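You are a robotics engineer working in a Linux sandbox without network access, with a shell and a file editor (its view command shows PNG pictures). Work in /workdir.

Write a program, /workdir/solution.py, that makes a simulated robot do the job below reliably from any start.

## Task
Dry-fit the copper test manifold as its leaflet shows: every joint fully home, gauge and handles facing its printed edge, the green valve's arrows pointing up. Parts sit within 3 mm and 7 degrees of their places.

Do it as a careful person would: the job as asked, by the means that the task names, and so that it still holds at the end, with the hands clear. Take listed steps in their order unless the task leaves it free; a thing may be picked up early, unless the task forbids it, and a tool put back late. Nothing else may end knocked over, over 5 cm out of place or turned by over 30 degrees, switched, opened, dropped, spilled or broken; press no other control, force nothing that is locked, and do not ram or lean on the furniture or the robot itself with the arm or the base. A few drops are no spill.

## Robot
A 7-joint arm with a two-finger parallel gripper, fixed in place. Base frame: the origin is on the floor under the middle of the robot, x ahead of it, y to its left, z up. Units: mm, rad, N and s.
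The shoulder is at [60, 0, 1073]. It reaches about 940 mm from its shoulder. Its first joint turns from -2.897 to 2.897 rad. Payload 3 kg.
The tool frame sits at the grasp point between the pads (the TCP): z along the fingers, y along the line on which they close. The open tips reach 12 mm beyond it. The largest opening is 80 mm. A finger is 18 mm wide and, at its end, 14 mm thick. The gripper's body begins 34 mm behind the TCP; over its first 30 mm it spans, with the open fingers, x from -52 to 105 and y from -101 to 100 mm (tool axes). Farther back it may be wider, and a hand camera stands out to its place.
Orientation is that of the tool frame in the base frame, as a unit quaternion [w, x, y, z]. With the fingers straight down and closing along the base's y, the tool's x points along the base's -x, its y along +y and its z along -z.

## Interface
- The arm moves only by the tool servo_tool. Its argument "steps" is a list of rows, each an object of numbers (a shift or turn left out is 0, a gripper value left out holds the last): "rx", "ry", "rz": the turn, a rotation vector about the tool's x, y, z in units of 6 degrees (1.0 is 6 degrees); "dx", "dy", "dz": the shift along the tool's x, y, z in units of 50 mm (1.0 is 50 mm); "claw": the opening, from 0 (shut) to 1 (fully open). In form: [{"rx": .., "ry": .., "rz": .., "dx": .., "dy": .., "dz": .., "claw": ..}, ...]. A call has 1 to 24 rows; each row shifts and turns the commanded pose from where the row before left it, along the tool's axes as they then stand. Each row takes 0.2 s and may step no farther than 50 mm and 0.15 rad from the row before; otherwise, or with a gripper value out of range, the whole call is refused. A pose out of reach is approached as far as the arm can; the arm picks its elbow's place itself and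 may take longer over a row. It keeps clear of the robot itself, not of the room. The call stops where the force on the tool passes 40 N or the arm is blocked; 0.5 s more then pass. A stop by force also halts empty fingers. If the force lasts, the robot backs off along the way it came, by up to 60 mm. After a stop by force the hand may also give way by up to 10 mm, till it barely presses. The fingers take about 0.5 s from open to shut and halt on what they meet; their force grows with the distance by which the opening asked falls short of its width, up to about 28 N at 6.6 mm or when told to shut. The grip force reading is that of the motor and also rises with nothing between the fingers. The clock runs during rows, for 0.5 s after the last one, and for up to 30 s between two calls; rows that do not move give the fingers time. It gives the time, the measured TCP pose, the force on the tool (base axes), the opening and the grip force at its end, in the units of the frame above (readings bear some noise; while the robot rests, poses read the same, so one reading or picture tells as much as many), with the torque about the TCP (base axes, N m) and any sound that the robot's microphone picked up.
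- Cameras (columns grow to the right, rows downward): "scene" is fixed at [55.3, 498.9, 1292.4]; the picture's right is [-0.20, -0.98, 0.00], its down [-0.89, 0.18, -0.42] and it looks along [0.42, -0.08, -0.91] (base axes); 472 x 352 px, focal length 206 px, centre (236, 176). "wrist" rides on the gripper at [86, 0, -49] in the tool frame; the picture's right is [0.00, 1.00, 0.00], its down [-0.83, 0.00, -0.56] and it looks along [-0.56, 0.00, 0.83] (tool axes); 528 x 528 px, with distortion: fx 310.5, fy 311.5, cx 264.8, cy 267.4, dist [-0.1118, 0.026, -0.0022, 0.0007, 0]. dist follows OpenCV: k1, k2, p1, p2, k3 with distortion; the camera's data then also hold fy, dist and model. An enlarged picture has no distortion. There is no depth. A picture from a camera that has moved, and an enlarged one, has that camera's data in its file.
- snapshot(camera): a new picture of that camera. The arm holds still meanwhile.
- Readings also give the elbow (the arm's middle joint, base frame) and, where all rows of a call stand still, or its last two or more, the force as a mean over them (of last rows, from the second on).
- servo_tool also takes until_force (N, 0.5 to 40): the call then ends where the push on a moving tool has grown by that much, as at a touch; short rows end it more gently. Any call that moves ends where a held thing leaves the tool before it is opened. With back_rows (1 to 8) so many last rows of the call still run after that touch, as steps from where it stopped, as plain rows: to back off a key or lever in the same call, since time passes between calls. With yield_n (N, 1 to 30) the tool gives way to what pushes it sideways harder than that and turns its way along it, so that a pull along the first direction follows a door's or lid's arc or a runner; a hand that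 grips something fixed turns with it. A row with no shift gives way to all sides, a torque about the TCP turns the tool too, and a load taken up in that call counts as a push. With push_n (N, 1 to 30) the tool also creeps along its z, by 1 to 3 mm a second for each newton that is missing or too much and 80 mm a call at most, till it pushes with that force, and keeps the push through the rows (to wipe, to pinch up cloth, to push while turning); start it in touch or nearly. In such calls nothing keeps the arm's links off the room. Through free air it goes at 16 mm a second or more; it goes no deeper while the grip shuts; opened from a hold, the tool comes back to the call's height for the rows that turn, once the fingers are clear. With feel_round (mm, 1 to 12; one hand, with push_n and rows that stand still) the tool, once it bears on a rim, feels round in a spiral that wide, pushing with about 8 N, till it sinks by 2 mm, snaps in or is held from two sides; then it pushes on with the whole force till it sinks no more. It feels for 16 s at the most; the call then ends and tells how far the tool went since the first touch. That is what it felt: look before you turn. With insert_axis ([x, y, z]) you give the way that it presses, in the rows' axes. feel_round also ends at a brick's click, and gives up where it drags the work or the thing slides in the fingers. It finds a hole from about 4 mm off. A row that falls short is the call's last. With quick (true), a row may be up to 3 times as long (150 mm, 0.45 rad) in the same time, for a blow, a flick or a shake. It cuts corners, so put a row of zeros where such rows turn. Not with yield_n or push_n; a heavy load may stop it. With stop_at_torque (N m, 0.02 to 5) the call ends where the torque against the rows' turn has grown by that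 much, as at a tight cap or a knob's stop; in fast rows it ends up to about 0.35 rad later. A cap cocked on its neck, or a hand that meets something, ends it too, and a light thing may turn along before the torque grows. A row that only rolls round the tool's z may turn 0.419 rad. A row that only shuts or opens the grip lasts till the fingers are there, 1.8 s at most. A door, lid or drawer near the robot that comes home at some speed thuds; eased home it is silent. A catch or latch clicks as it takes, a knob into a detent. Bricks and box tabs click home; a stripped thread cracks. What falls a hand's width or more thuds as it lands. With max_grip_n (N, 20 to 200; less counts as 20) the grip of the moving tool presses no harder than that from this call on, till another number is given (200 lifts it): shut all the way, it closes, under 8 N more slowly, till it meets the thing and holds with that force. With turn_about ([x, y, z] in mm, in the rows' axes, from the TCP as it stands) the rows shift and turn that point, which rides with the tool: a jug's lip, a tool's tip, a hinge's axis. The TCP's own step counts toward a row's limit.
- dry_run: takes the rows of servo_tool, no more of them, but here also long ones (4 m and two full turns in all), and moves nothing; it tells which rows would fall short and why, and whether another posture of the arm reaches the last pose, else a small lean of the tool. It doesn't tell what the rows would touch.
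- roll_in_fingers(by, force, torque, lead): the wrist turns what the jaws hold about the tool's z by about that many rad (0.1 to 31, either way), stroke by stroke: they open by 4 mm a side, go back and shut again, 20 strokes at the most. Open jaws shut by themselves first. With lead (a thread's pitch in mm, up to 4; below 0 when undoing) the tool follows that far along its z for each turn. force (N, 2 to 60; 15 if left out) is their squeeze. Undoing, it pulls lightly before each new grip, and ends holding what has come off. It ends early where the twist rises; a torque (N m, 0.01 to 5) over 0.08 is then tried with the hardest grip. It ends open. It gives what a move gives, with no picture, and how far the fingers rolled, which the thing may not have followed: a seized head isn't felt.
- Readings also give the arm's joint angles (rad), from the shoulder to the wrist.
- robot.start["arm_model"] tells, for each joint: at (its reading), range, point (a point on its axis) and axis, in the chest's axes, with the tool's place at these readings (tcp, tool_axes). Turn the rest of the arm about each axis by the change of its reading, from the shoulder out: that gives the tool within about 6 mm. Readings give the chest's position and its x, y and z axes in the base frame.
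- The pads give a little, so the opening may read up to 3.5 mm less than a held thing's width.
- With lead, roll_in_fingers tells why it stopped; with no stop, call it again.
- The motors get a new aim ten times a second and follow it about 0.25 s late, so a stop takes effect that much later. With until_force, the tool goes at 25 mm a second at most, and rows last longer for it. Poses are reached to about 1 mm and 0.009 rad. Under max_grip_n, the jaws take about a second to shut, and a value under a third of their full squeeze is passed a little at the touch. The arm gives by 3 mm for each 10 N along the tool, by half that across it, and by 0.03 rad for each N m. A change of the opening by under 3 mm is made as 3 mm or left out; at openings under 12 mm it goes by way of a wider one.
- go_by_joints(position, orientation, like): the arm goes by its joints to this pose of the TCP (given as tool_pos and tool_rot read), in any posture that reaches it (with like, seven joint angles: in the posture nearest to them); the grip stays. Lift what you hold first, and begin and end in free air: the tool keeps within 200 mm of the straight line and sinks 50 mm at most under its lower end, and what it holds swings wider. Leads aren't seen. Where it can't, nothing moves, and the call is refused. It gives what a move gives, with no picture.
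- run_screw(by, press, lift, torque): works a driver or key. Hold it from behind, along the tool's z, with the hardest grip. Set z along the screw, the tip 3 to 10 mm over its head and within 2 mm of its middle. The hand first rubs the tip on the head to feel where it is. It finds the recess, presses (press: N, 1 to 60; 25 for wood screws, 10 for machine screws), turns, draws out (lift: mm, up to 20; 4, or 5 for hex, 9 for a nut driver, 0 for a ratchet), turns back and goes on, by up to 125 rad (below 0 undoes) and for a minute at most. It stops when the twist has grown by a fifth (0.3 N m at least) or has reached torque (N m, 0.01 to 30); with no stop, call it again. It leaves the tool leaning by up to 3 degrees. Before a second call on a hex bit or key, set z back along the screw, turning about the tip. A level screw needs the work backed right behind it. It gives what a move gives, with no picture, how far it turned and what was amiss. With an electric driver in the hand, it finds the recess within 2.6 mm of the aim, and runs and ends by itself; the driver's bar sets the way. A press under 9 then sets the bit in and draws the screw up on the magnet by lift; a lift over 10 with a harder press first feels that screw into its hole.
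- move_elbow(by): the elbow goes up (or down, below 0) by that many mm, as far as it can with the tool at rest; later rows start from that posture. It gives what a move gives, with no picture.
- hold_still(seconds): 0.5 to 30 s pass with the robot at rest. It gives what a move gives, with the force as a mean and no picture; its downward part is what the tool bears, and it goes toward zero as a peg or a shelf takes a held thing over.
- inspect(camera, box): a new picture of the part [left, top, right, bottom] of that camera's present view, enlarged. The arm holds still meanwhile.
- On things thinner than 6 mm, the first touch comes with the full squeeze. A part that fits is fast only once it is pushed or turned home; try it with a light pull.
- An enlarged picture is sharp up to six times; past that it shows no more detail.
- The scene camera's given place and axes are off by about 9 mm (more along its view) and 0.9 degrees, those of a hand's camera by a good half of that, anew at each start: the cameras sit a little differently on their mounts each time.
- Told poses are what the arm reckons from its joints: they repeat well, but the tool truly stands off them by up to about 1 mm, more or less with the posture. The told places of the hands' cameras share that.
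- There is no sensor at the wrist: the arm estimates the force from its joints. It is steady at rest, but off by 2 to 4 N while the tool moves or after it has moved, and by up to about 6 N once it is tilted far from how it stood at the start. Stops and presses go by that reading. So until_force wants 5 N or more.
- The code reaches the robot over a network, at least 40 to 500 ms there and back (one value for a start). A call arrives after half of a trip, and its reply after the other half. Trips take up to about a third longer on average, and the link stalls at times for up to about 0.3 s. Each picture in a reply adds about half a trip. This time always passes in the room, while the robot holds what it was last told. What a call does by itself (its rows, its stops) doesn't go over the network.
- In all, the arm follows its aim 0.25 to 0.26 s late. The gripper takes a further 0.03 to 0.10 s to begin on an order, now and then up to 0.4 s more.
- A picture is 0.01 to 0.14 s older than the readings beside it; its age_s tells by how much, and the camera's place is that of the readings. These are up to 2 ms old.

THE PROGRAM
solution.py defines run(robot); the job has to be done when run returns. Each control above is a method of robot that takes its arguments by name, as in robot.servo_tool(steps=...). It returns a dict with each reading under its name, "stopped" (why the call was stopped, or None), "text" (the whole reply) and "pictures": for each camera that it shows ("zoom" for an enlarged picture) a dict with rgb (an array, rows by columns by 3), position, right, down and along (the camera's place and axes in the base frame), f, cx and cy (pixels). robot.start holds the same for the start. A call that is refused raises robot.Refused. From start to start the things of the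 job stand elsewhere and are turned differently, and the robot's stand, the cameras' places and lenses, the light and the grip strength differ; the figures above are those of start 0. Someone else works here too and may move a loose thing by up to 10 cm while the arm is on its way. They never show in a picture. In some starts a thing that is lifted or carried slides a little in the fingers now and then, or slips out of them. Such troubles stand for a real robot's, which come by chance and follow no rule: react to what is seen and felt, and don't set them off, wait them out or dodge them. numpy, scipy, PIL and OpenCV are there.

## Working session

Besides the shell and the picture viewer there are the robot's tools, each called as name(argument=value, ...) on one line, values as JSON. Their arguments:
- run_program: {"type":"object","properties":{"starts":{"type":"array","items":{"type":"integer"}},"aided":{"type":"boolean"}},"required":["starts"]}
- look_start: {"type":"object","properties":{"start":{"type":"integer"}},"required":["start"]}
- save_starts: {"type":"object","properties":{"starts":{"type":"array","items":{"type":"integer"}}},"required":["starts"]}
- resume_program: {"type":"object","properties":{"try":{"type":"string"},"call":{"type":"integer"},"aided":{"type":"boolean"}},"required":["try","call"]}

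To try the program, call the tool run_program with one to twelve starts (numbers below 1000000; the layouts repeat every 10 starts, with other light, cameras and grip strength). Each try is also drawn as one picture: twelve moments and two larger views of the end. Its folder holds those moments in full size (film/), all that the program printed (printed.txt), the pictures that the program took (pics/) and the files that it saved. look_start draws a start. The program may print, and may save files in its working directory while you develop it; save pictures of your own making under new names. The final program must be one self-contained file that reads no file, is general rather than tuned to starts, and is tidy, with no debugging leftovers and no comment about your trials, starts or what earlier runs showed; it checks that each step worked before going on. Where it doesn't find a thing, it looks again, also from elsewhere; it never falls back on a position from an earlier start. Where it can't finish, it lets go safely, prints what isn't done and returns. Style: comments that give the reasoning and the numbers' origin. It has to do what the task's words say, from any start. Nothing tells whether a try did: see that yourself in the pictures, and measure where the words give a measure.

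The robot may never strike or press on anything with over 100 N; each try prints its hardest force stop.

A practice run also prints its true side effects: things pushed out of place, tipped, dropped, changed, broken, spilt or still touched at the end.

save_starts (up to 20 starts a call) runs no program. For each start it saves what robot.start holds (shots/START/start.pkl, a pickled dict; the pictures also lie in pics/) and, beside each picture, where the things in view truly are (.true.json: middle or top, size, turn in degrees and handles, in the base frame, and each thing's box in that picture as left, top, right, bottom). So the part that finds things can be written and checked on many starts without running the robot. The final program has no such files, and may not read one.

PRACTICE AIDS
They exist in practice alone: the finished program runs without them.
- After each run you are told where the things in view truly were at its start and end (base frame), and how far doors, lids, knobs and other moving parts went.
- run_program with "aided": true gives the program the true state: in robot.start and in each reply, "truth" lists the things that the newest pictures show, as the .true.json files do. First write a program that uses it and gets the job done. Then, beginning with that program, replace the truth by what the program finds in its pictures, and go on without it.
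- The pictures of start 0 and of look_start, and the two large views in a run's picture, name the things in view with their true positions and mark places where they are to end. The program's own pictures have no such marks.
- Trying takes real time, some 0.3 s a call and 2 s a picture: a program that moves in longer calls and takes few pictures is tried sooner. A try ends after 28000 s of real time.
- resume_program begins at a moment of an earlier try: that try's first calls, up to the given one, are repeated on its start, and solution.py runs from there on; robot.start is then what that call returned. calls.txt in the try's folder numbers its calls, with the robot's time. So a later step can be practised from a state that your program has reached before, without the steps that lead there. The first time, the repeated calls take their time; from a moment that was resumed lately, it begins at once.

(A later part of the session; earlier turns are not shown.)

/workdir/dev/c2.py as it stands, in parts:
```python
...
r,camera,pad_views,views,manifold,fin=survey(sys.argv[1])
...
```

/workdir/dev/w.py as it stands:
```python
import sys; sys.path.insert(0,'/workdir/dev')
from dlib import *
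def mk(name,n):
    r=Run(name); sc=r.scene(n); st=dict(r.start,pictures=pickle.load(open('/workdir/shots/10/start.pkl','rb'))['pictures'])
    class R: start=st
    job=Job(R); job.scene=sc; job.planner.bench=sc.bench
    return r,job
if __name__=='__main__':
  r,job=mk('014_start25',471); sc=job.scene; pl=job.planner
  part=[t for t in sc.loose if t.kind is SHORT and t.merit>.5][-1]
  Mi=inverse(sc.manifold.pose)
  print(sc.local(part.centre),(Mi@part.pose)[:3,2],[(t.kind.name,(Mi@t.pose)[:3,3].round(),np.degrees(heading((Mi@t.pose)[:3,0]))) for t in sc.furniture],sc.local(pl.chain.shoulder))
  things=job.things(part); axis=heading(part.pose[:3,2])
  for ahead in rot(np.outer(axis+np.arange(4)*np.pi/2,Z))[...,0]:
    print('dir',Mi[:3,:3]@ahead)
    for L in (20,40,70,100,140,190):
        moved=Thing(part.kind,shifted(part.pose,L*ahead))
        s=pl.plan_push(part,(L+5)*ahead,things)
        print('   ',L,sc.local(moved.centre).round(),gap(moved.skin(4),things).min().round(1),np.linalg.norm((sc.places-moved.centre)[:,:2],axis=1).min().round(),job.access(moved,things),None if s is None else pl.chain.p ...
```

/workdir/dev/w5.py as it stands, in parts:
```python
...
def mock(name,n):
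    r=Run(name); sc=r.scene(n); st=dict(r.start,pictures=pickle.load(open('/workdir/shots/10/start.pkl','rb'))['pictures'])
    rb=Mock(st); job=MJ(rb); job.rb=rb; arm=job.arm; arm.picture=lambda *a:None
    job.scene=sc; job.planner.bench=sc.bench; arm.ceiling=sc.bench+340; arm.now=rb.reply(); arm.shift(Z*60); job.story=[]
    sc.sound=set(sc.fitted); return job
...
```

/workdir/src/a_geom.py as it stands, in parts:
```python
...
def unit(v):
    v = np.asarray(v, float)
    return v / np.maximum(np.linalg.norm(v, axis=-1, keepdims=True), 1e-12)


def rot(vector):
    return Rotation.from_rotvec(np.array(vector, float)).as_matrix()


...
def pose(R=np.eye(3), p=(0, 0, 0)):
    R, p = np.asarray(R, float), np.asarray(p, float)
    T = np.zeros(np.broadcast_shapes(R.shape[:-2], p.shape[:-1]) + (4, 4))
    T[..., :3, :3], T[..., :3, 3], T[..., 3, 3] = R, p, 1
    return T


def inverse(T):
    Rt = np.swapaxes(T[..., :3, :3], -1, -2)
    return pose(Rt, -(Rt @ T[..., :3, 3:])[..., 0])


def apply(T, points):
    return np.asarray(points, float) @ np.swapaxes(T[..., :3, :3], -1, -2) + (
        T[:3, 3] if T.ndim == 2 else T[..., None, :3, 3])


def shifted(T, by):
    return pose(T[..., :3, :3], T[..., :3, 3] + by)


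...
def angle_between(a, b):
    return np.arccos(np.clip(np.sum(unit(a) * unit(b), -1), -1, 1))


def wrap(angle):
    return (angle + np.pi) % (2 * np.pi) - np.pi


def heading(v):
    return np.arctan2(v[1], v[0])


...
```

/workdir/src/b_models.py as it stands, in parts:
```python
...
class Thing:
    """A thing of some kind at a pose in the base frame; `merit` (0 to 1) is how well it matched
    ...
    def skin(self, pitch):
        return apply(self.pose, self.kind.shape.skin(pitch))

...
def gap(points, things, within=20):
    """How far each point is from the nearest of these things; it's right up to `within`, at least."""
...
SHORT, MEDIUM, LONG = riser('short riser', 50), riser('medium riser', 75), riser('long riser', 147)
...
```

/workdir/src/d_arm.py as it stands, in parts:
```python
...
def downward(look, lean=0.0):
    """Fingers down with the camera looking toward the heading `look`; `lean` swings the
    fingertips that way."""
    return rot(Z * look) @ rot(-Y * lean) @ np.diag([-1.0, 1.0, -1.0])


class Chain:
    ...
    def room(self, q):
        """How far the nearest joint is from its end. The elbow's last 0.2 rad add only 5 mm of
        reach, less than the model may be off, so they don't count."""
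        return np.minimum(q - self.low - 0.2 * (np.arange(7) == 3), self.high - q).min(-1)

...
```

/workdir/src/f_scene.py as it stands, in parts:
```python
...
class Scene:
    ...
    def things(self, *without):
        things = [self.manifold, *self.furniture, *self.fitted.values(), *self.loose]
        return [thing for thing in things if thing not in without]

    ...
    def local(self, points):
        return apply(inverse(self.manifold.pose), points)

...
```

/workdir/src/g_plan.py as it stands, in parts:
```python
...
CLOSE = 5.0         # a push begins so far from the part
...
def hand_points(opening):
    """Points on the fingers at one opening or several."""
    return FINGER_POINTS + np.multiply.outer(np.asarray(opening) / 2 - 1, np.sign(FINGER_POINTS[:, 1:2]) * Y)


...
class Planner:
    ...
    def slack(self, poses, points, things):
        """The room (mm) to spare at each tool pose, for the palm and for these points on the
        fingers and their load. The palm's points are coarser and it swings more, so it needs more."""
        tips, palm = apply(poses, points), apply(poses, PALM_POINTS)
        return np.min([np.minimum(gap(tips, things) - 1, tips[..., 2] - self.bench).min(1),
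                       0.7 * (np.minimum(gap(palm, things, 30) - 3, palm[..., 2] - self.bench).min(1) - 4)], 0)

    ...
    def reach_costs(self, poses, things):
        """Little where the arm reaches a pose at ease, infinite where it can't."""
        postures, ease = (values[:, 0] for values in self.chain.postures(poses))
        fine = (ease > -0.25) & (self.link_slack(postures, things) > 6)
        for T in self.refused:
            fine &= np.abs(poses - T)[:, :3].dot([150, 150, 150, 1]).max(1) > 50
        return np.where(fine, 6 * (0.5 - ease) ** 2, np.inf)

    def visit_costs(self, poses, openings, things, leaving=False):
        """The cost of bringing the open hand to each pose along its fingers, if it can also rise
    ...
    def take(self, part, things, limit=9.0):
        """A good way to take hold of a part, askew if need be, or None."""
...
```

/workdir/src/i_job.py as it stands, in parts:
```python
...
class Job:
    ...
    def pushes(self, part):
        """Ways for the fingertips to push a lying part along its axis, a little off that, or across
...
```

```bash
cd /workdir/dev; export OMP_NUM_THREADS=1 OPENBLAS_NUM_THREADS=1; cat dlib.py | sed -n 1,80p; cat w5.py; sed -n '/^PIPE_BOARD/,/^MANIFOLD/p;/^LEAFLET/,/^$/p;/^PALM/,/^$/p' ../src/b_models.py | head -70
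```

```text
import pickle,json,glob,sys,time
def log(*a,**k): print(*[np.round(x,2) if isinstance(x,(float,np.ndarray,np.floating)) else x for x in a],flush=True)
for _f in sorted(glob.glob('/workdir/src/*.py')): exec(compile(open(_f).read(),_f,'exec'))
np.set_printoptions(suppress=True,precision=2,linewidth=170)
def draw(view,pts,im=None,s=2,col=(0,255,0),cam=False):
    if im is None: im=cv2.resize(view.rgb[:,:,::-1],None,fx=s,fy=s,interpolation=cv2.INTER_CUBIC)
    uv=view.pixels(pts) if cam else view.project(pts)
    for u in uv[view.inside(uv)]:
        cv2.circle(im,tuple(int(round(c)) for c in ((u+0.5)*s-0.5)*4),3,col,-1,cv2.LINE_AA,2)
    return im
def grid(ims,cols,name,flip=False):
    h=max(i.shape[0] for i in ims); w=max(i.shape[1] for i in ims)
    ims=[np.pad(i[::-1,::-1] if flip else i,((0,h-i.shape[0]),(0,w-i.shape[1]),(0,0))) for i in ims]
    while len(ims)%cols: ims.append(ims[0]*0)
    cv2.imwrite(name,np.vstack([np.hstack(ims[i:i+cols]) for i in range(0,len(ims),cols)]))
CAM = pose([[0, -.8266, -.5627], [1, 0, 0], [0, -.5627, .8266]], [85.9, 0, -48.3])
def loadcal(f,cam=None):
    cam=cam or Camera(CAM); vs=[]
    for tag,p,R,w,q,pic in pickle.load(open(f,'rb')):
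        v=cam.take(pic,w); v.tag=tag; v.q=q; v.wide=pic.get('dist') is not None; vs.append(v)
    return cam,vs
def freefit(views,build,x0,prior,spreads,pitch=1.5,occl=None,rounds=3,verbose=False):
    """build(x,view)->(shape,T camera-from-model); dimensions may depend on x"""
    x=np.array(x0,float); x0=x.copy(); prior=np.array(prior,float)
    for spread in spreads:
      for _ in range(rounds):
        H=np.diag(1/prior**2); g=(x0-x)/prior**2; res=[]
        for v in views:
            def pts(x):
                sh,T=build(x,v); eye=inverse(T)[:3,3]
                f=[s.edges(eye,pitch) for s in sh.solids]
                return sh,T,eye,np.vstack([a for a,b in f]),np.vstack([b for a,b in f])
            sh,T,eye,P,Tn=pts(x)
            aside=0.05*unit(np.cross(P-eye,Tn))
            seen=~(sh.hides(eye,P+aside)&sh.hides(eye,P-aside))
            seen&=v.inside(v.pixels(apply(T,P)),4)
            if occl: seen&=~occl(v,apply(T,P))
            if seen.sum()<5: continue
            uv=v.pixels(apply(T,P[seen])); al=unit(v.pixels(apply(T,P[seen]+0.2*Tn[seen]))-uv); n=np.column_stack([-al[:,1],al[:,0]])
            scale=v.K[0,0]/apply(T,P[seen])[:,2].mean(); width=max(spread*scale,0.8)
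            off,w=Sight(v,None,None).nearest_edges(uv,n,width)
            res.append(np.median(np.abs(off[w>0.5]))/scale if (w>0.5).any() else np.nan)
            w=w/(1+(off/(0.7*width))**2)**2/max(0.6*scale,1.5)**2
            J=np.zeros((len(uv),len(x)))
            for i in range(len(x)):
                if prior[i]<1e-5: continue
                for sg in (1,-1):
                    d=np.zeros(len(x)); d[i]=sg*prior[i]*1e-4
                    _,T2,_,P2,_=pts(x+d)
                    if len(P2)==len(P):
                        J[:,i]=((v.pixels(apply(T2,P2[seen]))-uv)*n).sum(1)/d[i]; break
            J[np.abs(J).max(1)>1e4]=0
            H+=J.T@(J*w[:,None]); g+=J.T@(w*off)
        C=np.linalg.inv(H); x+=C@g
      if verbose: print(spread,x,np.array(res))
    return x,np.sqrt(np.diag(C)),np.array(res)
def six(x): return pose(rot(x[3:6]),x[:3])
def ortho(v,O,u,w,ur,wr,s=6,step=10,marks=None):
    """metric picture of the plane through O with axes u (right), w (up)"""
    U=np.arange(ur[0],ur[1],1/s); W=np.arange(wr[1],wr[0],-1/s)
    P=np.array(O,float)+U[None,:,None]*u+W[:,None,None]*w
    im=np.ascontiguousarray(sample(v.rgb,v.project(P))[:,:,::-1]); ov=im.copy()
    for a in range(int(np.ceil(ur[0]/step))*step,int(ur[1])+1,step):
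        x=int(round((a-ur[0])*s)); cv2.line(ov,(x,0),(x,len(W)),(255,255,0),1); cv2.putText(im,str(a),(x+1,len(W)-3),0,0.33,(0,255,255),1);cv2.putText(ov,str(a),(x+1,len(W)-3),0,0.33,(0,255,255),1)
    for a in range(int(np.ceil(wr[0]/step))*step,int(wr[1])+1,step):
        y=int(round((wr[1]-a)*s)); cv2.line(ov,(0,y),(len(U),y),(255,255,0),1); cv2.putText(im,str(a),(1,y-2),0,0.33,(0,255,255),1);cv2.putText(ov,str(a),(1,y-2),0,0.33,(0,255,255),1)
    return cv2.addWeighted(im,0.65,ov,0.35,0)
def loadpic(f,m):
    j=json.load(open(f+'.json')); j['rgb']=cv2.imread(f+'.png')[:,:,::-1].copy(); return j
def survey(s):
    cam,vs=loadcal(f'/workdir/runs/009_start{s}/cal.pkl'); cam.error,cam.cast,M=pickle.load(open('/workdir/dev/cal9.pkl','rb'))[s]
    return cam,[v for v in vs if v.wide],M
KINDS={k.name:k for k in PARTS+(MANIFOLD,PIPE_BOARD,FITTINGS_BOARD,LEAFLET)}
class Run:
    def __init__(s,name):
        s.dir=glob.glob(f'/workdir/runs/{name}*')[0]; s.states={}; s.calls={}
        with open(s.dir+'/states.pkl','rb') as h:
            while True:
                try: n,m,a,st=pickle.load(h)
                except EOFError: break
from cover import *
import w
def mock(name,n):
    r=Run(name); sc=r.scene(n); st=dict(r.start,pictures=pickle.load(open('/workdir/shots/10/start.pkl','rb'))['pictures'])
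    rb=Mock(st); job=MJ(rb); job.rb=rb; arm=job.arm; arm.picture=lambda *a:None
    job.scene=sc; job.planner.bench=sc.bench; arm.ceiling=sc.bench+340; arm.now=rb.reply(); arm.shift(Z*60); job.story=[]
    sc.sound=set(sc.fitted); return job
if __name__=='__main__':
    job=mock(sys.argv[1],int(sys.argv[2])); sc=job.scene
    for k in range(40):
        s=next((s for s in SLOTS if s not in sc.fitted),None)
        if not s: break
        t=time.time()
        try:
            if job.arm.held: job.unload()
            else: job.advance(s)
        except (Mishap,Lost) as e: job.story.append('!'+str(e))
        print(s.name,job.story[-1],round(time.time()-t),flush=True)
PIPE_BOARD = Kind('pipe board', [Box((-82.5, -125, 0), (82.5, 125, 18), WOOD)] + pegs((-37.5, -90), (37.5, -90))
                  + [round_z(18, 33.5, 12, BLACK, x, y, rims=[(1, 12)], bore=8.5)
                     for x in (-55, 0, 55) for y in (-25, 35, 95)], WOOD)
FITTINGS_BOARD = Kind('fittings board', [Box((-85, -135, 0), (85, 135, 18), WOOD)] + pegs(
    (-39.5, 99), (45, 100), (-44, 30.5), (41, 35), (-45, -84), (40, -94.5)), WOOD)
# An A3 sheet that leans back by 30 degrees.
LEAFLET = Kind('leaflet', [Box((-210, 0, 5), (210, 3, 303), PAPER, pose(rot(-X * np.pi / 6)))], PAPER)
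LEAFLET = Kind('leaflet', [Box((-210, 0, 5), (210, 3, 303), PAPER, pose(rot(-X * np.pi / 6)))], PAPER)
PARTS = (SHORT, MEDIUM, LONG, COCK, WHEEL, CHECK, TAIL, SILENCER, GAUGE, BEND)  # dev
PARTS = (SHORT, MEDIUM, LONG, COCK, WHEEL, CHECK, TAIL, SILENCER, GAUGE, BEND)  # dev



class Slot:
    """A place in the assembly. It stands on other slots, or on a socket given by its number."""

    def __init__(self, kind, *on):
        self.kind, self.below = kind, [slot for slot in on if isinstance(slot, Slot)]
        self.columns = [slot.columns[0] for slot in self.below] or list(on)
        # The sockets' mouths are 60 mm above the bench.
        self.foot = max([slot.foot + slot.kind.height for slot in self.below], default=60) - JOINT
        along = np.array([SOCKETS[column - 1] for column in self.columns])
        self.pose, self.joints = pose(p=(along.mean(), 0, self.foot)), along - along.mean()
        self.name = f"the {kind.name} over socket {' and '.join(map(str, self.columns))}"


def leaflet_steps():
    """The slots in the leaflet's order. Within a step the low parts come first, so that the hand
    doesn't have to work beside a tall one."""
    r1, r5, r2, r3, r4 = Slot(SHORT, 1), Slot(SHORT, 5), Slot(MEDIUM, 2), Slot(MEDIUM, 3), Slot(LONG, 4)
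    v1, v5, v2, v3 = Slot(COCK, r1), Slot(COCK, r5), Slot(WHEEL, r2), Slot(CHECK, r3)
    s1, s5, tail, s3 = Slot(SHORT, v1), Slot(SHORT, v5), Slot(TAIL, v2), Slot(SHORT, v3)
    return [r1, r5, r2, r3, r4, v1, v5, v2, v3, s1, s5, tail, s3,
            Slot(SILENCER, s5), Slot(GAUGE, s1), Slot(BEND, s3, r4)]


SLOTS = leaflet_steps()


def fingers(opening, pad=0.0):
    """The two fingers in the tool's frame, in slices, since they spread toward the palm."""
    half = opening / 2
    return [Box((-x - pad, side * (half - pad), z0 - pad), (x + pad, side * (half + y + pad), z1 + pad), ANY)
            for side in (1, -1)
            for x, y, z0, z1 in ((9, 14.5, -10, 12), (10.5, 20, -20, -10), (10.5, 26.5, -36, -20))]


# The rest of the hand in the tool's frame: palm, motor box, camera, its bracket, wrist flange.
PALM = [Box((-22, -103, -55), (22, 110, -34), ANY), Box((-32, -103, -105), (32, 110, -55), ANY),
PALM = [Box((-22, -103, -55), (22, 110, -34), ANY), Box((-32, -103, -105), (32, 110, -55), ANY),
        Box((-52, -26, -100), (-30, 26, -42), ANY), Box((68, -19, -76), (106, 19, -34), ANY),
        Box((-52, -26, -100), (-30, 26, -42), ANY), Box((68, -19, -76), (106, 19, -34), ANY),
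        Box((20, -9, -105), (80, 9, -55), ANY), round_z(-210, -105, 46, ANY),
        Box((20, -9, -105), (80, 9, -55), ANY), round_z(-210, -105, 46, ANY),
        Box((-30, -90, -170), (30, 0, -105), ANY)]
        Box((-30, -90, -170), (30, 0, -105), ANY)]
PALM_FACE = Box((-22, -100, -45), (21, 100, -34), ANY)      # what the hand camera may show of it
PALM_FACE = Box((-22, -100, -45), (21, 100, -34), ANY)      # what the hand camera may show of it
```

```bash
cd /workdir; cat src/d_arm.py; cat src/h_arm.py
```

```text
# ----------------------------------------------------------------------------- arm

def downward(look, lean=0.0):
    """Fingers down with the camera looking toward the heading `look`; `lean` swings the
    fingertips that way."""
    return rot(Z * look) @ rot(-Y * lean) @ np.diag([-1.0, 1.0, -1.0])


class Chain:
    """The arm's kinematics from the model that the robot reports, for many postures at once."""

    def __init__(self, start):
        model = start['arm_model']
        chest = pose(np.array(start['chest axes']).T, start['chest position'])
        self.at = np.array(model['at'])
        self.low, self.high = np.array(model['range']).T
        self.low[3] = max(self.low[3], 0.5)     # the controller never straightens the elbow further
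        self.points = apply(chest, model['point'])
        self.axes = unit(np.array(model['axis']) @ chest[:3, :3].T)
        self.tool = chest @ pose(Rotation.from_matrix(np.array(model['tool_axes']).T).as_matrix(),
                                 model['tcp'])
        self.shoulder = self.points[0]
        self.bones = np.linalg.norm(self.points[[0, 5]] - self.points[3], axis=1)
        self.wrist = apply(inverse(self.tool), self.points[5])

    def forward(self, q):
        """The tool's pose, and a point on each joint's axis with that axis."""
        T, points, axes = np.tile(np.eye(4), (len(q), 1, 1)), [], []
        for point, axis, turn in zip(self.points, self.axes, (q - self.at).T):
            points.append(T[:, :3, :3] @ point + T[:, :3, 3])
            axes.append(T[:, :3, :3] @ axis)
            R = rot(np.outer(turn, axis))
            T = T @ pose(R, point - R @ point)
        return T @ self.tool, np.stack(points, 1), np.stack(axes, 1)

    def room(self, q):
        """How far the nearest joint is from its end. The elbow's last 0.2 rad add only 5 mm of
        reach, less than the model may be off, so they don't count."""
        return np.minimum(q - self.low - 0.2 * (np.arange(7) == 3), self.high - q).min(-1)

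    def most_room(self, places, fingers):
        """The elbow's room at best, with the TCP at these places and the fingers in these directions.
        The wrist may be anywhere on a circle round the hand."""
        offset = places + self.wrist[2] * fingers - self.shoulder
        along = np.sum(offset * fingers, -1)
        aside = np.sqrt(np.maximum(np.sum(offset ** 2, -1) - along ** 2, 0)) - np.hypot(*self.wrist[:2])
        bend = np.arccos(np.clip((along ** 2 + aside ** 2 - self.bones @ self.bones) / (2 * self.bones.prod()), -1, 1))
        return bend - 0.23      # the arm is straight at 0.47

    def solve(self, q, goals, rounds, tidy=0.0):
        """Damped least squares from q toward the goals. With `tidy` the spare freedom keeps the
        elbow up and the joints off their ends. Gives the postures and what is left over (mm,
        a turn counting as its arc at 300 mm)."""
        for i in range(rounds + 1):
            T, points, axes = self.forward(q)
            miss = np.hstack([goals[:, :3, 3] - T[:, :3, 3],
                              300 * rotvec(goals[:, :3, :3] @ np.swapaxes(T[:, :3, :3], 1, 2))])
            left = np.linalg.norm(miss, axis=1)
            if i == rounds:
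                return q, left
            Jt = np.concatenate([np.cross(axes, T[:, None, :3, 3] - points), 300 * axes], 2)
            J = np.swapaxes(Jt, 1, 2)
            undo = Jt @ np.linalg.inv(J @ Jt + np.eye(6) * (25 + 0.02 * left[:, None, None] ** 2))
            wish = np.maximum(self.low + 0.6 - q, 0) - np.maximum(q - self.high + 0.6, 0)
            wish[:, 2] -= 0.4 * q[:, 2]
            wish *= tidy * (i < rounds - 3)
            step = wish + (undo @ (miss[..., None] - J @ wish[..., None]))[..., 0]
            q = np.clip(q + step / np.maximum(np.abs(step).max(1, keepdims=True) / 0.5, 1), self.low, self.high)

    def ease(self, q):
        """A posture's room up to 0.5, less something for an elbow far to the side, and for a wrist
        that is turned over or bent back past straight: from there the fingers can't be set upright."""
        elbow = np.abs(q[..., 2])
        wrist = np.maximum(np.abs(q[..., 4]) - 1.7, 0) + np.maximum(0.1 - q[..., 5], 0)
        return np.minimum(self.room(q), 0.5) - 0.04 * elbow - 0.3 * np.maximum(elbow - 0.9, 0) - 0.8 * wrist

    def postures(self, goals):
        """Three elbow-up postures for each tool pose, the easiest first, and their ease, which
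        is -1 where the pose is out of reach."""
        q = np.tile([0, 0.3, 0, 2.0, 0, 0.8, 0], (len(goals), 3, 1))
        q[..., 0] = heading((goals[:, :3, 3] - 200 * goals[:, :3, 2] - self.shoulder).T)[:, None]
        q[..., 4] = 0, 1.2, -1.2
        q[..., 6] = np.clip(-self.roll(goals)[:, None] - 0.7 * q[..., 4], self.low[6], self.high[6])
        q, left = self.solve(q.reshape(-1, 7), goals.repeat(3, 0), 22, tidy=0.6)
        ease = np.where((left < 1) & (self.room(q) > 0.08), self.ease(q), -1)
        order = np.argsort(-ease.reshape(-1, 3), 1) + 3 * np.arange(len(goals))[:, None]
        return q[order], ease[order]

    def polar(self, T):
        """A tool pose as azimuth, radius and height about the shoulder, its lean (two numbers,
        along and across the radius) and its roll. The roll is wrapped opposite the middle of the
        last joint's range, so that going straight between such numbers never winds the wrist up."""
        offset = T[..., :3, 3] - self.shoulder
        azimuth = np.arctan2(offset[..., 1], offset[..., 0])
        R = rot(-azimuth[..., None] * Z) @ T[..., :3, :3]
        lean = unit(np.cross(-Z, R[..., 2])) * angle_between(-Z, R[..., 2])[..., None]
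        upright = rot(-lean) @ R
        middle = -(self.low[6] + self.high[6]) / 2
        roll = middle + wrap(np.arctan2(-upright[..., 1, 0], -upright[..., 0, 0]) - middle)
        return np.stack([azimuth, np.hypot(offset[..., 0], offset[..., 1]), T[..., 2, 3],
                         lean[..., 0], lean[..., 1], roll], -1)

    def roll(self, T):
        return self.polar(T)[..., 5]

    def cartesian(self, numbers):
        azimuth, radius, height, u, v, roll = numbers.T
        R = (rot(np.outer(azimuth, Z)) @ rot(np.column_stack([u, v, 0 * u])) @ rot(np.outer(roll, Z))
             @ downward(0))
        return pose(R, np.column_stack([self.shoulder[0] + radius * np.cos(azimuth),
                                        self.shoulder[1] + radius * np.sin(azimuth), height]))

    def arc(self, a, b, pitch=25.0):
        """Poses from a to b, going round the robot rather than past it."""
        a, b = self.polar(a), self.polar(b)
        span = np.abs(b - a) * [max(a[1], b[1]), 1, 1, 200, 200, 200]
        n = int(np.ceil(max(np.linalg.norm(span[:3]), np.linalg.norm(span[3:]), 1) / pitch))
        return self.cartesian(a + np.outer(np.linspace(0, 1, n + 1), b - a))

    def follow(self, q, path):
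        """The postures along a path if the joints move as little as they can; None if it fails."""
        postures, q = [], np.array([q], float)
        for goal in path:
            q, left = self.solve(q, goal[None], 3)
            if left[0] > 3:
                return None
            postures.append(q[0])
        return np.array(postures)


def line(a, b, pitch=25.0):
    """Poses along the straight way from a to b, a turn counting as its arc at 200 mm."""
    turn, shift = rotvec(b[:3, :3] @ a[:3, :3].T), b[:3, 3] - a[:3, 3]
    n = int(np.ceil(max(np.linalg.norm(shift), 200 * np.linalg.norm(turn), 1e-3) / pitch))
    s = np.linspace(0, 1, n + 1)
    return pose(rot(np.outer(s, turn)) @ a[:3, :3], a[:3, 3] + np.outer(s, shift))


def backward(legs):
    return [leg[::-1] for leg in legs[::-1]]


def rows_along(path):
    """servo_tool's rows from pose to pose: shifts in units of 50 mm, turns in units of 6 degrees.
    Steps are split so that none passes a row's limit of 0.15 rad."""
    path = np.concatenate([path[:1]] + [line(a, b, 29)[1:] for a, b in zip(path, path[1:])])
    steps = inverse(path[:-1]) @ path[1:]
    values = np.hstack([steps[:, :3, 3] / 50, rotvec(steps[:, :3, :3]) / np.radians(6)])
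    return [dict(zip(('dx', 'dy', 'dz', 'rx', 'ry', 'rz'), map(float, row))) for row in values]


# ----------------------------------------------------------------------------- moving

class Mishap(Exception):
    """A step went otherwise than planned; the job looks afresh and tries again."""


class Dropped(Mishap):
    """The fingers are empty when they shouldn't be."""


class Arm:
    """The robot's calls, with a check of each reply."""

    def __init__(self, robot):
        self.robot, self.now = robot, robot.start
        self.chain = Chain(robot.start)
        self.planner = Planner(self.chain)
        self.lens = robot.start['pictures']['wrist']
        self.camera = Camera(inverse(self.tool) @ told_pose(self.lens))
        self.held = None    # the part between the fingers, posed in the tool's frame
        self.ceiling = self.chain.shoulder[2]       # a height at which the hand clears everything

    @property
    def tool(self):
        w, x, y, z = self.now['tool_rot']
        return pose(Rotation.from_quat([x, y, z, w]).as_matrix(), self.now['tool_pos'])

    @property
    def opening(self):
        return self.now['grip_width']

    @property
    def loose_opening(self):
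        """The opening that frees what the fingers are shut on."""
        return min(self.opening + PLAY, 80)

    @property
    def load(self):
        """The held part in the base frame."""
        return Thing(self.held.kind, self.tool @ self.held.pose)

    def call(self, control, **arguments):
        before = self.opening
        try:
            self.now = control(**arguments)
        except self.robot.Refused as refusal:
            raise Mishap(f'the robot refused a move ({refusal})') from None
        trace(self, arguments)  # dev
        if self.held and (self.opening < min(before - 7, 6) or 'left the tool' in self.now['text']):
            raise Dropped(f'the {self.held.kind.name} slipped out of the fingers')

    def servo(self, rows, **options):
        self.call(self.robot.servo_tool, steps=rows, **options)

    def feel(self, path, force):
        """Goes along a path till the push has grown by the force; True if it has."""
        rows = rows_along(path)
        for first in range(0, len(rows), 24):
            self.servo(rows[first:first + 24], **({'until_force': force} if force else {}))
            if self.now['stopped']:
                return True
            if 'out of reach' in self.now['text']:
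                self.planner.refused.append(path[-1])
                raise Mishap('the arm fell short of a pose')
        return False

    def land(self, goal, force, pitch, early):
        """Goes to a pose by touch; True if it got to within `early` of it. The force reading jumps
        by a few newtons as the arm starts, so a stop before that has to come twice to count."""
        for _ in range(2):
            self.feel(line(self.tool, goal, pitch), force)
            if np.linalg.norm((self.tool - goal)[:3, 3]) < early:
                return True
            log('  early', (self.tool - goal)[:3, 3], self.now['force'], self.now['stopped'])  # dev
        return False

    def glide(self, path):
        """Goes along a path that should be free."""
        if self.feel(path, None):
            raise Mishap(f"the arm was stopped on its way ({self.now['stopped']})")

    def shift(self, by):
        self.glide(line(self.tool, shifted(self.tool, by)))

    def settle(self, goal):
        """Takes out what is left between the tool and a pose close by."""
        self.glide(line(self.tool, goal, 12))

    def open(self, width):
        self.held = None
        self.servo([{'claw': min(width / 80, 1.0)}, {}])

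    def shut(self):
        self.servo([{'claw': 0.0}, {}, {}, {}])

    def outline(self):
        """Points on the fingers and on what they hold."""
        points = hand_points(self.opening)
        return points if self.held is None else np.vstack([points, self.held.skin(5)])

    @property
    def headroom(self):
        """The height at which the hand and its load clear everything."""
        return self.ceiling + (self.held.kind.height if self.held else 0)

    def go(self, goal, things, then=None, may_rise=True):
        """Takes the tool to a goal by the lowest clear way, in a posture from which it can go on
        to the pose `then`. Rows let the elbow drift toward the joints' ends; where that would
        cramp the arm, it goes high over everything by its joints, into a fresh posture."""
        planner, start, now = self.planner, self.tool, self.now['joint angles']
        then, points = goal if then is None else then, self.outline()
        (fresh,), (ease,) = self.chain.postures(then[None])
        cramped = []
        for legs, posture in planner.routes(now, start, goal, then, points, things, self.headroom):
            if self.chain.ease(posture) > min(ease[0] - 0.1, 0.08 if self.held else 0.22):
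                return self.travel(legs)
            cramped.append((self.chain.ease(posture), legs))
        # The way down is found backward from a good posture at its end, so it leads to that.
        up = planner.way_up(now, start, points, things, self.headroom)
        for posture in fresh[ease > -1] if up else ():
            before = self.chain.follow(posture, line(then, goal))
            if before is not None and (down := planner.way_up(before[-1], goal, points, things, self.headroom)):
                self.travel(up[0])
                self.swing(down[0][-1][-1], down[1])
                return self.travel(backward(down[0]))
        if cramped:
            return self.travel(max(cramped, key=lambda route: route[0])[1])
        if may_rise and not up:
            self.rise(things)
            return self.go(goal, things, then, may_rise=False)
        planner.refused.append(then)
        raise Mishap('no clear way was found for the hand')

    def rise(self, things):
        """Takes the hand up over everything; out of a tight spot, it first goes in small steps."""
        for _ in range(20):
            here = self.now['joint angles'], self.tool, self.outline(), things
            if up := self.planner.way_up(*here, self.headroom):
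                return self.travel(up[0])
            if (step := self.planner.wriggle(*here)) is not None:
                log('wriggle', (step - self.tool)[:3, 3])  # dev
                self.settle(step)
        raise Mishap('the hand is hemmed in')

    def swing(self, goal, posture):
        """Goes to a pose high up by the joints."""
        x, y, z, w = Rotation.from_matrix(goal[:3, :3]).as_quat().tolist()
        self.call(self.robot.go_by_joints, position=goal[:3, 3].tolist(), orientation=[w, x, y, z],
                  like=posture.tolist())

    def travel(self, legs):
        """One call for each leg, since the arm cuts the corners within a call."""
        for leg in legs:
            if np.abs(leg[-1] - self.tool)[:3].dot([100, 100, 100, 1]).max() > 1.5:
                self.glide(np.concatenate([self.tool[None], leg[1:]]))

    def picture(self, point=None, radius=None):
        """The hand camera's whole view, or the part of it within a radius of a point."""
        if point is None:
            return self.camera.take(self.robot.snapshot(camera='wrist')['pictures']['wrist'], self.opening)
        return self.picture_of(point[None], radius)

    def picture_of(self, points, margin):
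        """An enlarged picture that shows these points, with a margin (mm) round each."""
        local = apply(inverse(self.tool @ self.camera.in_tool @ self.camera.error), points)
        size, scale = len(self.lens['rgb']), self.lens['f'] / np.maximum(local[:, 2:], 40)
        centre = self.lens['cx'], self.lens['cy']
        low, high = (np.clip(centre + edge((local[:, :2] + side * margin) * scale, 0), 0, size)
                     for edge, side in ((np.min, -1), (np.max, 1)))
        half = max((high - low).max() / 2, size / 12)     # it's sharp up to six times
        middle = np.clip((low + high) / 2, half, size - half)
        box = [int(round(edge)) for edge in (*(middle - half), *(middle + half))]
        return self.camera.take(self.robot.inspect(camera='wrist', box=box)['pictures']['zoom'], self.opening)
```

```bash
cd /workdir/dev; export OMP_NUM_THREADS=1 OPENBLAS_NUM_THREADS=1; cat cover.py | head -70; cat > k1.py <<'E'
from w5 import *
job=mock('040_start131',646); sc=job.scene; pl=job.planner
part=[t for t in sc.loose if t.kind is SHORT and t.lies][0]
print(sc.local(part.centre), inverse(sc.manifold.pose)[:3,:3]@part.pose[:3,2], np.linalg.norm((part.centre-job.arm.chain.shoulder)[:2]))
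for t in sc.furniture: print(t.kind.name, sc.local(t.pose[:3,3]), np.degrees(wrap(heading(t.pose[:3,0])-heading(sc.manifold.pose[:3,0]))), gap(part.skin(3),[t]).min())
M=sc.manifold; B=sc.furniture[0]; L=sc.furniture[2]
for name,th in (('none',[]),('board',[B]),('leaf',[L]),('man',[M]),('b+l',[B,L]),('fixed',[M,*sc.furniture]),('all',sc.things(part))):
    t=time.time(); m=pl.take(part,th); print(name, m and (round(m.cost,2),m.width,m.skew,np.degrees(angle_between((m.source@m.grip)[:3,2],-Z)).round(), (inverse(M.pose)@m.source@m.grip)[:3,:3].T.round(2).tolist()), round(time.time()-t,1))
for k in range(3):
    pl.pushes_made=k
    ways=job.pushes(part); print([ (M.pose[:3,:3].T@w).round() for w in ways])
E
python k1.py
```

```text
# kinematic mock: random placements of one part, with the assembly built up to its slot
import sys; sys.path.insert(0,'/workdir/dev')
import dlib
from dlib import *
cv2.setNumThreads(1); import os; ALL=os.environ.get("ALL")
dlib.log=lambda *a:None; dlib.trace=lambda *a:None; dlib.polish=lambda thing,*a,**k:Thing(thing.kind,thing.pose,1.0); Scene.shows=lambda *a,**k:(0,0)
class Mock:
    class Refused(Exception): pass
    def __init__(s,start): s.start=start; s.ch=Chain(start); s.q=np.array(start['joint angles']); s.T=s.ch.forward(s.q[None])[0][0]; s.w=80.; s.width=0; s.n=0
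    def reply(s,text=''):
        x,y,z,w=Rotation.from_matrix(s.T[:3,:3]).as_quat(); s.n+=1
        return {'tool_pos':s.T[:3,3].copy(),'tool_rot':[w,x,y,z],'grip_width':s.w,'joint angles':s.q,'stopped':None,'text':text,'force':[0,0,0],'t':0}
    def servo_tool(s,steps,**k):
        for r in steps:
            if 'claw' in r: s.w=max(r['claw']*80,s.width*(r['claw']==0))
            T=s.T@pose(rot(np.radians(6)*np.array([r.get(a,0) for a in('rx','ry','rz')])),50*np.array([r.get(a,0) for a in('dx','dy','dz')]))
            q,left=s.ch.solve(s.q[None],T[None],8)
            if left[0]>3: return s.reply('out of reach')
            s.q,s.T=q[-1],T
        return s.reply()
    def go_by_joints(s,position,orientation,like):
        w,x,y,z=orientation; s.T=pose(Rotation.from_quat([x,y,z,w]).as_matrix(),position); s.q=np.array(like); return s.reply()
class MJ(Job):
    def examine(s,part):
        s.tour(part.centre,2,(240,320),(38,52,70),70,part); return part,[]
    def measure(s,slot): return 0,0,[]
    def check_load(s,*a): pass
    def take_stock(s,*a): pass
    def draw_off(s,*a): pass
    def handle(s,mv,views,slot=None):
        s.story.append(('F' if slot else 'a')+mv.part.kind.name[:4]+f'{mv.cost:.1f}/{mv.width:.0f}/'+(f's{mv.skew}/' if mv.skew else '')+'-'.join(str(round(np.degrees(angle_between((T @ mv.grip)[:3, 2], -Z)))) for T in (mv.source, mv.goal)))
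        s.rb.width=mv.width; Job.handle(s,mv,views,slot)
    def nudge(s,part,start,way):
        s.rb.width=0; c=part.centre; Job.nudge(s,part,start,way); s.story.append('N'+str((s.scene.local(part.centre)-s.scene.local(c)).round()[:2]))
    def insert(s,slot,nominal):
        s.carry(nominal,LIFT); s.arm.settle(nominal@inverse(s.arm.held.pose)); s.scene.fitted[slot]=Thing(slot.kind,nominal); s.withdraw()
    def put_down(s,goal):
        s.carry(goal,LIFT); s.arm.settle(goal@inverse(s.arm.held.pose)); s.scene.loose.append(s.arm.load); s.withdraw()
def rest_for(kind,mode,rng):
    if mode=='stand': return kind.standing
    if mode=='upside': return rot(X*np.pi)
    if kind is WHEEL: return [rot(X*0.17)@rot(Y*np.pi/2),rot(X*np.pi/2)][int(rng.random()<0.2)]
    if kind is COCK: return [rot(X*-0.25)@rot(Y*np.pi/2),rot(X*np.pi/2)][int(rng.random()<0.2)]
    if kind is GAUGE: return rot(X*np.pi/2*rng.choice([-1,1]))
    if kind is TAIL: return rot(X*np.radians(84))
    if kind is SILENCER: return rot(X*np.radians(99))
    return rot(X*(np.pi/2+0.05*(kind is BEND)))
def setup(seed,kind,mode):
    rng=np.random.default_rng(seed); s=10+seed%10
    rb=Mock(pickle.load(open(f'/workdir/shots/{s}/start.pkl','rb'))); job=MJ(rb); job.rb=rb; arm=job.arm; arm.picture=lambda *a:None
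    Mp,f,l,pl=pickle.load(open(f'/workdir/dev/scene{s}.pkl','rb')); sc=job.scene=Scene(Thing(MANIFOLD,Mp))
    x,y=np.meshgrid(np.arange(-600,421,10),np.arange(-215,260,10)); sc.places=apply(Mp,np.dstack([x,y,0*x]).reshape(-1,3))
    sc.furniture=[Thing(KINDS[n],T) for n,T in f]; job.planner.bench=sc.bench; arm.ceiling=sc.bench+340
    slots=[x for x in SLOTS if x.kind is kind]; slot=slots[rng.integers(len(slots))]
    R=rot(Z*rng.uniform(-np.pi,np.pi))@rest_for(kind,mode,rng)@rot(Z*0.13*kind.spins)
    leaf=[t for t in sc.furniture if t.kind is LEAFLET][0]
    while True:
        p=apply(Mp,(rng.uniform(-260,260),rng.uniform(-130,130),0) if mode=='near' else (rng.uniform(-470,460),rng.uniform(-245,130),0)); T=pose(R,p-R@kind.shape.centre)
        T[2,3]+=sc.bench-apply(T,kind.shape.skin(3))[:,2].min(); part=Thing(kind,T)
        if gap(part.skin(3),sc.things()).min()>1.5 and apply(inverse(leaf.pose),p)[1]<0: break
    if mode=='near' and kind in (SHORT,MEDIUM,LONG,CHECK):   # it rolls, and swings along what it meets
        side=rng.choice([-1,1])
        for _ in range(int(rng.uniform(0,100))):
            d=side*unit(np.cross(Z,part.pose[:3,2])); C=pose(p=part.centre)
            for turn in (0,1,-1):
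                q=Thing(kind,shifted(C@pose(rot(Z*turn*2.2/kind.height))@inverse(C)@part.pose,d))
                if gap(q.skin(3),sc.things()).min()>0.2: part=q; break
    sc.loose=[part]; arm.now=rb.reply(); arm.shift(Z*60)
    job.story=[sc.local(part.centre).round()[:2].astype(int).tolist(),round(np.degrees(heading((inverse(Mp)@part.pose)[:3,2])))%180]
    for x in SLOTS[:SLOTS.index(slot)]:
[-258.89   78.1     7.86] [-1.    0.06 -0.  ] 799.4954934784798
pipe board [-314.76  -60.03   -0.  ] 0.020071623272919534 3.7781372
fittings board [340.88 -33.63  -0.  ] -3.4524635661236527 inf
leaflet [-73.56 158.93   0.  ] 14.126717737464661 20.56897
none (np.float64(1.57), np.float64(16.0), 0, np.float64(11.0), [[0.98, -0.06, -0.19], [-0.06, -1.0, -0.0], [-0.19, 0.01, -0.98]]) 1.0
board (np.float64(3.98), np.float64(50.0), 0, np.float64(15.0), [[0.06, 0.96, 0.26], [1.0, -0.06, 0.0], [0.02, 0.26, -0.97]]) 0.3
leaf (np.float64(3.76), np.float64(50.0), 0, np.float64(19.0), [[-0.05, -0.95, -0.32], [-1.0, 0.06, -0.0], [0.02, 0.32, -0.95]]) 0.5
man (np.float64(1.57), np.float64(16.0), 0, np.float64(11.0), [[0.98, -0.06, -0.19], [-0.06, -1.0, -0.0], [-0.19, 0.01, -0.98]]) 1.0
b+l None 0.6
fixed None 0.7
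all None 0.6
[]
[]
[]
```

```bash
cd /workdir/dev; export OMP_NUM_THREADS=1 OPENBLAS_NUM_THREADS=1; cat > k2.py <<'E'
from w5 import *
job=mock('040_start131',646); sc=job.scene; pl=job.planner
part=[t for t in sc.loose if t.kind is SHORT and t.lies][0]
M=sc.manifold; fixed=[M,*sc.furniture]
def cands(part,way,n,sig=0.35,asd=11):
        ahead, middle, skin = unit(way), apply(part.pose, part.kind.balance), part.skin(3)
        axes = np.array([ahead, np.cross(Z, ahead), Z])
        skin = (skin - middle) @ axes.T
        lane = skin[np.abs(skin[:, 1]) < 16]
        dice = np.random.default_rng(0)
        leans, headings = dice.normal(0, sig, (n, 3)) * (X + Y), np.outer(dice.uniform(-np.pi, np.pi, n), Z)
        poses, costs = [], []
        for lean, R in zip(leans, rot(leans) @ rot(headings) @ downward(0)):
            tips = hand_points(0) @ (axes @ R).T
            rise = skin[:, 2].min() + dice.uniform(2.5, 0.4 * np.ptp(lane[:, 2])) - tips[:, 2].min()
            tips = tips[tips[:, 2] + rise < lane[:, 2].max() + 3]
            front, aside = tips[tips[:, 0] > tips[:, 0].max() - 3], dice.uniform(-asd, asd)
            place = lane[:, 0].min() - CLOSE - front[:, 0].max(), aside - front[:, 1].mean(), rise
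            poses.append(pose(R, middle + place @ axes))
        return np.array(poses)
ax=part.pose[:3,2]*(X+Y)
for sgn in (-1,1):
  for L in (30,65,115):
    way=sgn*unit(ax)*L; P=cands(part,way,20000)
    lengths = np.arange(0, np.linalg.norm(way), 10); room = gap(part.skin(3) + lengths[:, None, None] * unit(way), fixed).min(1)
    s=np.min([pl.slack(shifted(P,f*way),hand_points(0),fixed) for f in (0,0.5,1)],0)
    ok=s>0; P=P[ok]; s=s[ok]
    rc=np.max([pl.reach_costs(shifted(P,f*way),fixed) for f in (0,1)],0) if len(P) else []
    ok2=np.isfinite(rc)
    vc=np.max([pl.visit_costs(shifted(P[ok2],f*way),np.zeros(ok2.sum()),fixed) for f in (0,0.5,1)],0) if ok2.any() else np.zeros(0)
    print((M.pose[:3,:3].T@way).round(),'room',room.round(),'clear',ok.sum(),'reach',ok2.sum(),'visit',np.isfinite(vc).sum(), s[ok2].max() if ok2.any() else None)
    if ok2.any():
        T=inverse(M.pose)@P[ok2][s[ok2].argmax()]; print(T[:3].T.round(2).tolist())
    mv=pl.take(Thing(part.kind,shifted(part.pose,way)),fixed,6); print('   take after',mv and mv.cost)
E
python k2.py
```

```text
[30. -2.  0.] room [4. 4. 4.] clear 29 reach 0 visit 0 None
   take after None
[65. -4.  0.] room [4. 4. 4. 4. 4. 4. 9.] clear 18 reach 0 visit 0 None
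   take after None
[115.  -7.   0.] room [ 4.  4.  4.  4.  4.  4.  9. 18. 19. 19. 18. 18.] clear 6 reach 0 visit 0 None
   take after None
[-30.   2.   0.] room [4. 4. 5.] clear 51 reach 0 visit 0 None
   take after None
[-65.   4.   0.] room [4. 4. 5. 6. 6. 7. 7.] clear 17 reach 0 visit 0 None
   take after None
[-115.    7.    0.] room [ 4.  4.  5.  6.  6.  7.  7.  8.  8.  9. 10. 10.] clear 20 reach 0 visit 0 None
   take after None
```

```bash
cd /workdir/dev; export OMP_NUM_THREADS=1 OPENBLAS_NUM_THREADS=1; sed -n '/^MANIFOLD/,/^PIPE_BOARD/p' ../src/b_models.py | head -20; sed -n '/^def riser/,/^COCK/p' ../src/b_models.py | head -30; cat > k3.py <<'E'
from w5 import *
job=mock('040_start131',646); sc=job.scene; pl=job.planner
part=[t for t in sc.loose if t.kind is SHORT and t.lies][0]
M=sc.manifold; fixed=[M,*sc.furniture]
for ang in (0,45,90,135):
  print('angle',ang)
  for y in (140,115,90,72,56):
    row=[]
    for x in range(-420,301,40):
        R=M.pose[:3,:3]@rot(Z*np.radians(ang))@rot(Y*np.pi/2); T=pose(R,apply(M.pose,(x,y,8))-R@SHORT.shape.centre); t=Thing(SHORT,T)
        if gap(t.skin(3),fixed).min()<0 or apply(inverse(fixed[3].pose),t.centre)[1]>0 and abs(apply(inverse(fixed[3].pose),t.centre)[0])<210: row.append(' # '); continue
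        m=pl.take(t,fixed); row.append(f'{m.cost:3.1f}' if m else ' - ')
    print(f'{y:4d}',' '.join(row),flush=True)
print('    ',' '.join(f'{x//10:3d}' for x in range(-420,301,40)))
E
time python k3.py
```

```text
MANIFOLD = Kind('manifold', [
    Box((-199.9, -44.8, -0.5), (199.9, 44.8, 17.8), GREY),
    Cone((-185, 0, 31), (0, 0, 31), 8.3, 8.3, COPPER, rims=[]),
    Cone((75, 0, 31), (150, 0, 31), 8.3, 8.3, COPPER, rims=[]),
    Cone((-202, 0, 31), (-184, 0, 31), 10, 10, BRASS, **NUT)]
    + [socket(59.6, 28, COPPER, 10, x, chamfered=False) for x in SOCKETS]
    + [Cone((x - 18.5, 0, 31), (x + 18.5, 0, 31), 9.8, 9.8, COPPER, rims=[]) for x in SOCKETS[:2]]
    + [Box((x - 7, -y, 18), (x + 7, y, z), ANY, sides=False)
       for x in (-112.5, -37.5, 112.5) for y, z in ((10, 42), (27, 24))]
    + [round_z(18, 21.5, 4.3, ANY, x, y, rims=[(0.3, 4.3)], sides=False)
       for x in (-188, 188) for y in (-33, 33)], COPPER)


def pegs(*places):
    return [round_z(18, 34, 7, TAN, x, y, rims=[(1, 7)]) for x, y in places]


PIPE_BOARD = Kind('pipe board', [Box((-82.5, -125, 0), (82.5, 125, 18), WOOD)] + pegs((-37.5, -90), (37.5, -90))
def riser(name, length):
    tube = round_z(0, length, 7.95, COPPER, rims=[(0, 7.95), (1, 7.95), (0, 7.0), (1, 7.0)])
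    sites = [Site(max(length - 45, length / 2 - 10), length, 16)]
    sites += [Site(length / 2 - 15, length - 30, 16, 0.3)] if length > 100 else []
    sites += [end_to_end(length)] if length < 80 else []
    return Kind(name, [tube], COPPER, sites, spins=True, twin=Y)


def arch(degrees):
    """Points on the middle line of the return bend."""
    turn = np.radians(degrees)
    return np.stack([37.5 * np.cos(turn), 0 * turn, 18.9 + 37.5 * np.sin(turn)], -1)


def handwheel():
    """The middle line of the red wheel's rim, which has six lobes."""
    turn = np.linspace(0, 2 * np.pi, 85)
    radius = 19.2 + 2.0 * np.cos(6 * turn) + 0.8 * np.cos(12 * turn)
    return np.column_stack([radius * np.cos(turn), 0 * turn - 55.5, 28 + radius * np.sin(turn)])


SHORT, MEDIUM, LONG = riser('short riser', 50), riser('medium riser', 75), riser('long riser', 147)
COCK = Kind('ball cock', [
angle 0
 140  -   -   -   -   #   #   #   #   -  4.2 3.9 3.6 3.5 3.4 1.3 0.8 0.8 0.8 0.8
 115  -   -   -   #   #   #   -  4.3 3.9 3.9 3.9 3.7 3.7 3.5 2.4 0.8 0.8 0.8 3.5
  90  -   -   -   -   -   -   -  4.2 3.6 3.6 3.6 3.6 3.4 3.4 3.3 0.8 0.8  #   # 
  72  #   #   #   #   #   #   -   -  4.5 3.9 3.4 3.4 3.5 3.5 3.4 3.4 0.8  #   # 
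  56  #   #   #   #   #   #  4.0  -  4.6  -  4.1 4.1 4.0 4.0 4.0 3.9 0.8  #   # 
angle 45
 140  -   -   -   -   #   #   #   #   #  4.3 3.4 4.0 3.6 1.9 1.3 0.8 0.8 0.8 0.8
 115  -   -   -   -   #   #   -   -  3.3 3.1 4.0 3.4 1.5 0.8 0.8 0.8 0.8 2.5  # 
  90  -   -   -   -   -   -  4.3 4.1 2.3 2.2 1.1 1.6 1.3 0.8 0.8 0.8 0.8  #   # 
  72  -   #   #   #   #   #  3.5 3.4 3.5 1.9 2.1 1.7 2.0 1.5 0.8 0.8 0.8  #   # 
  56  -   #   #   #   #   #   #   #   #   #   #   #   #   #   #   #   #   #   # 
angle 90
 140  -   -   -   -   #   #   #   #   #   #  1.6 1.3 1.3 0.8 0.8 0.8 0.8 0.8 0.8
 115  -   -   -   -   #   #   #  2.2 1.9 1.8 1.4 1.3 0.8 0.8 0.8 0.8 0.8  #   # 
  90  -   -   -   -   #   -  3.0 1.8 1.6 1.3 0.8 0.8 0.8 0.8 0.8 0.8 0.8  #   # 
  72  -   #   #   #   #   -   -   -  1.7 1.3 0.8 0.8 0.8 0.8 0.8 0.8 0.8  #   # 
  56  -   #   #   #   #   -   #   #   #   #   #   #   #   #   #   #  0.8  #   # 
angle 135
 140  -   -   -   -   #   #   #   #   #   #  1.4 1.3 0.8 0.8 0.8 0.8 0.8 0.8 0.8
 115  -   -   -   -   #   #   #  3.2 3.4 1.7 1.9 0.8 0.8 0.8 0.8 0.8 0.8  #   # 
  90  -   -   -   -   #   -  2.1 2.9 3.5 2.1 1.7 1.5 1.4 1.4 1.7 1.2 1.6  #   # 
  72  #   #   #   #   #   -   -   -  3.6 3.4 2.4 2.2 1.9 1.8 2.0 2.2 3.4  #   # 
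  56  #   #   #   #   #   #   #   #   #   #   #   #   #   #   #   #  3.6  #   # 
     -42 -38 -34 -30 -26 -22 -18 -14 -10  -6  -2   2   6  10  14  18  22  26  30
real	1m43.697s
user	1m43.113s
sys	0m0.346s
```

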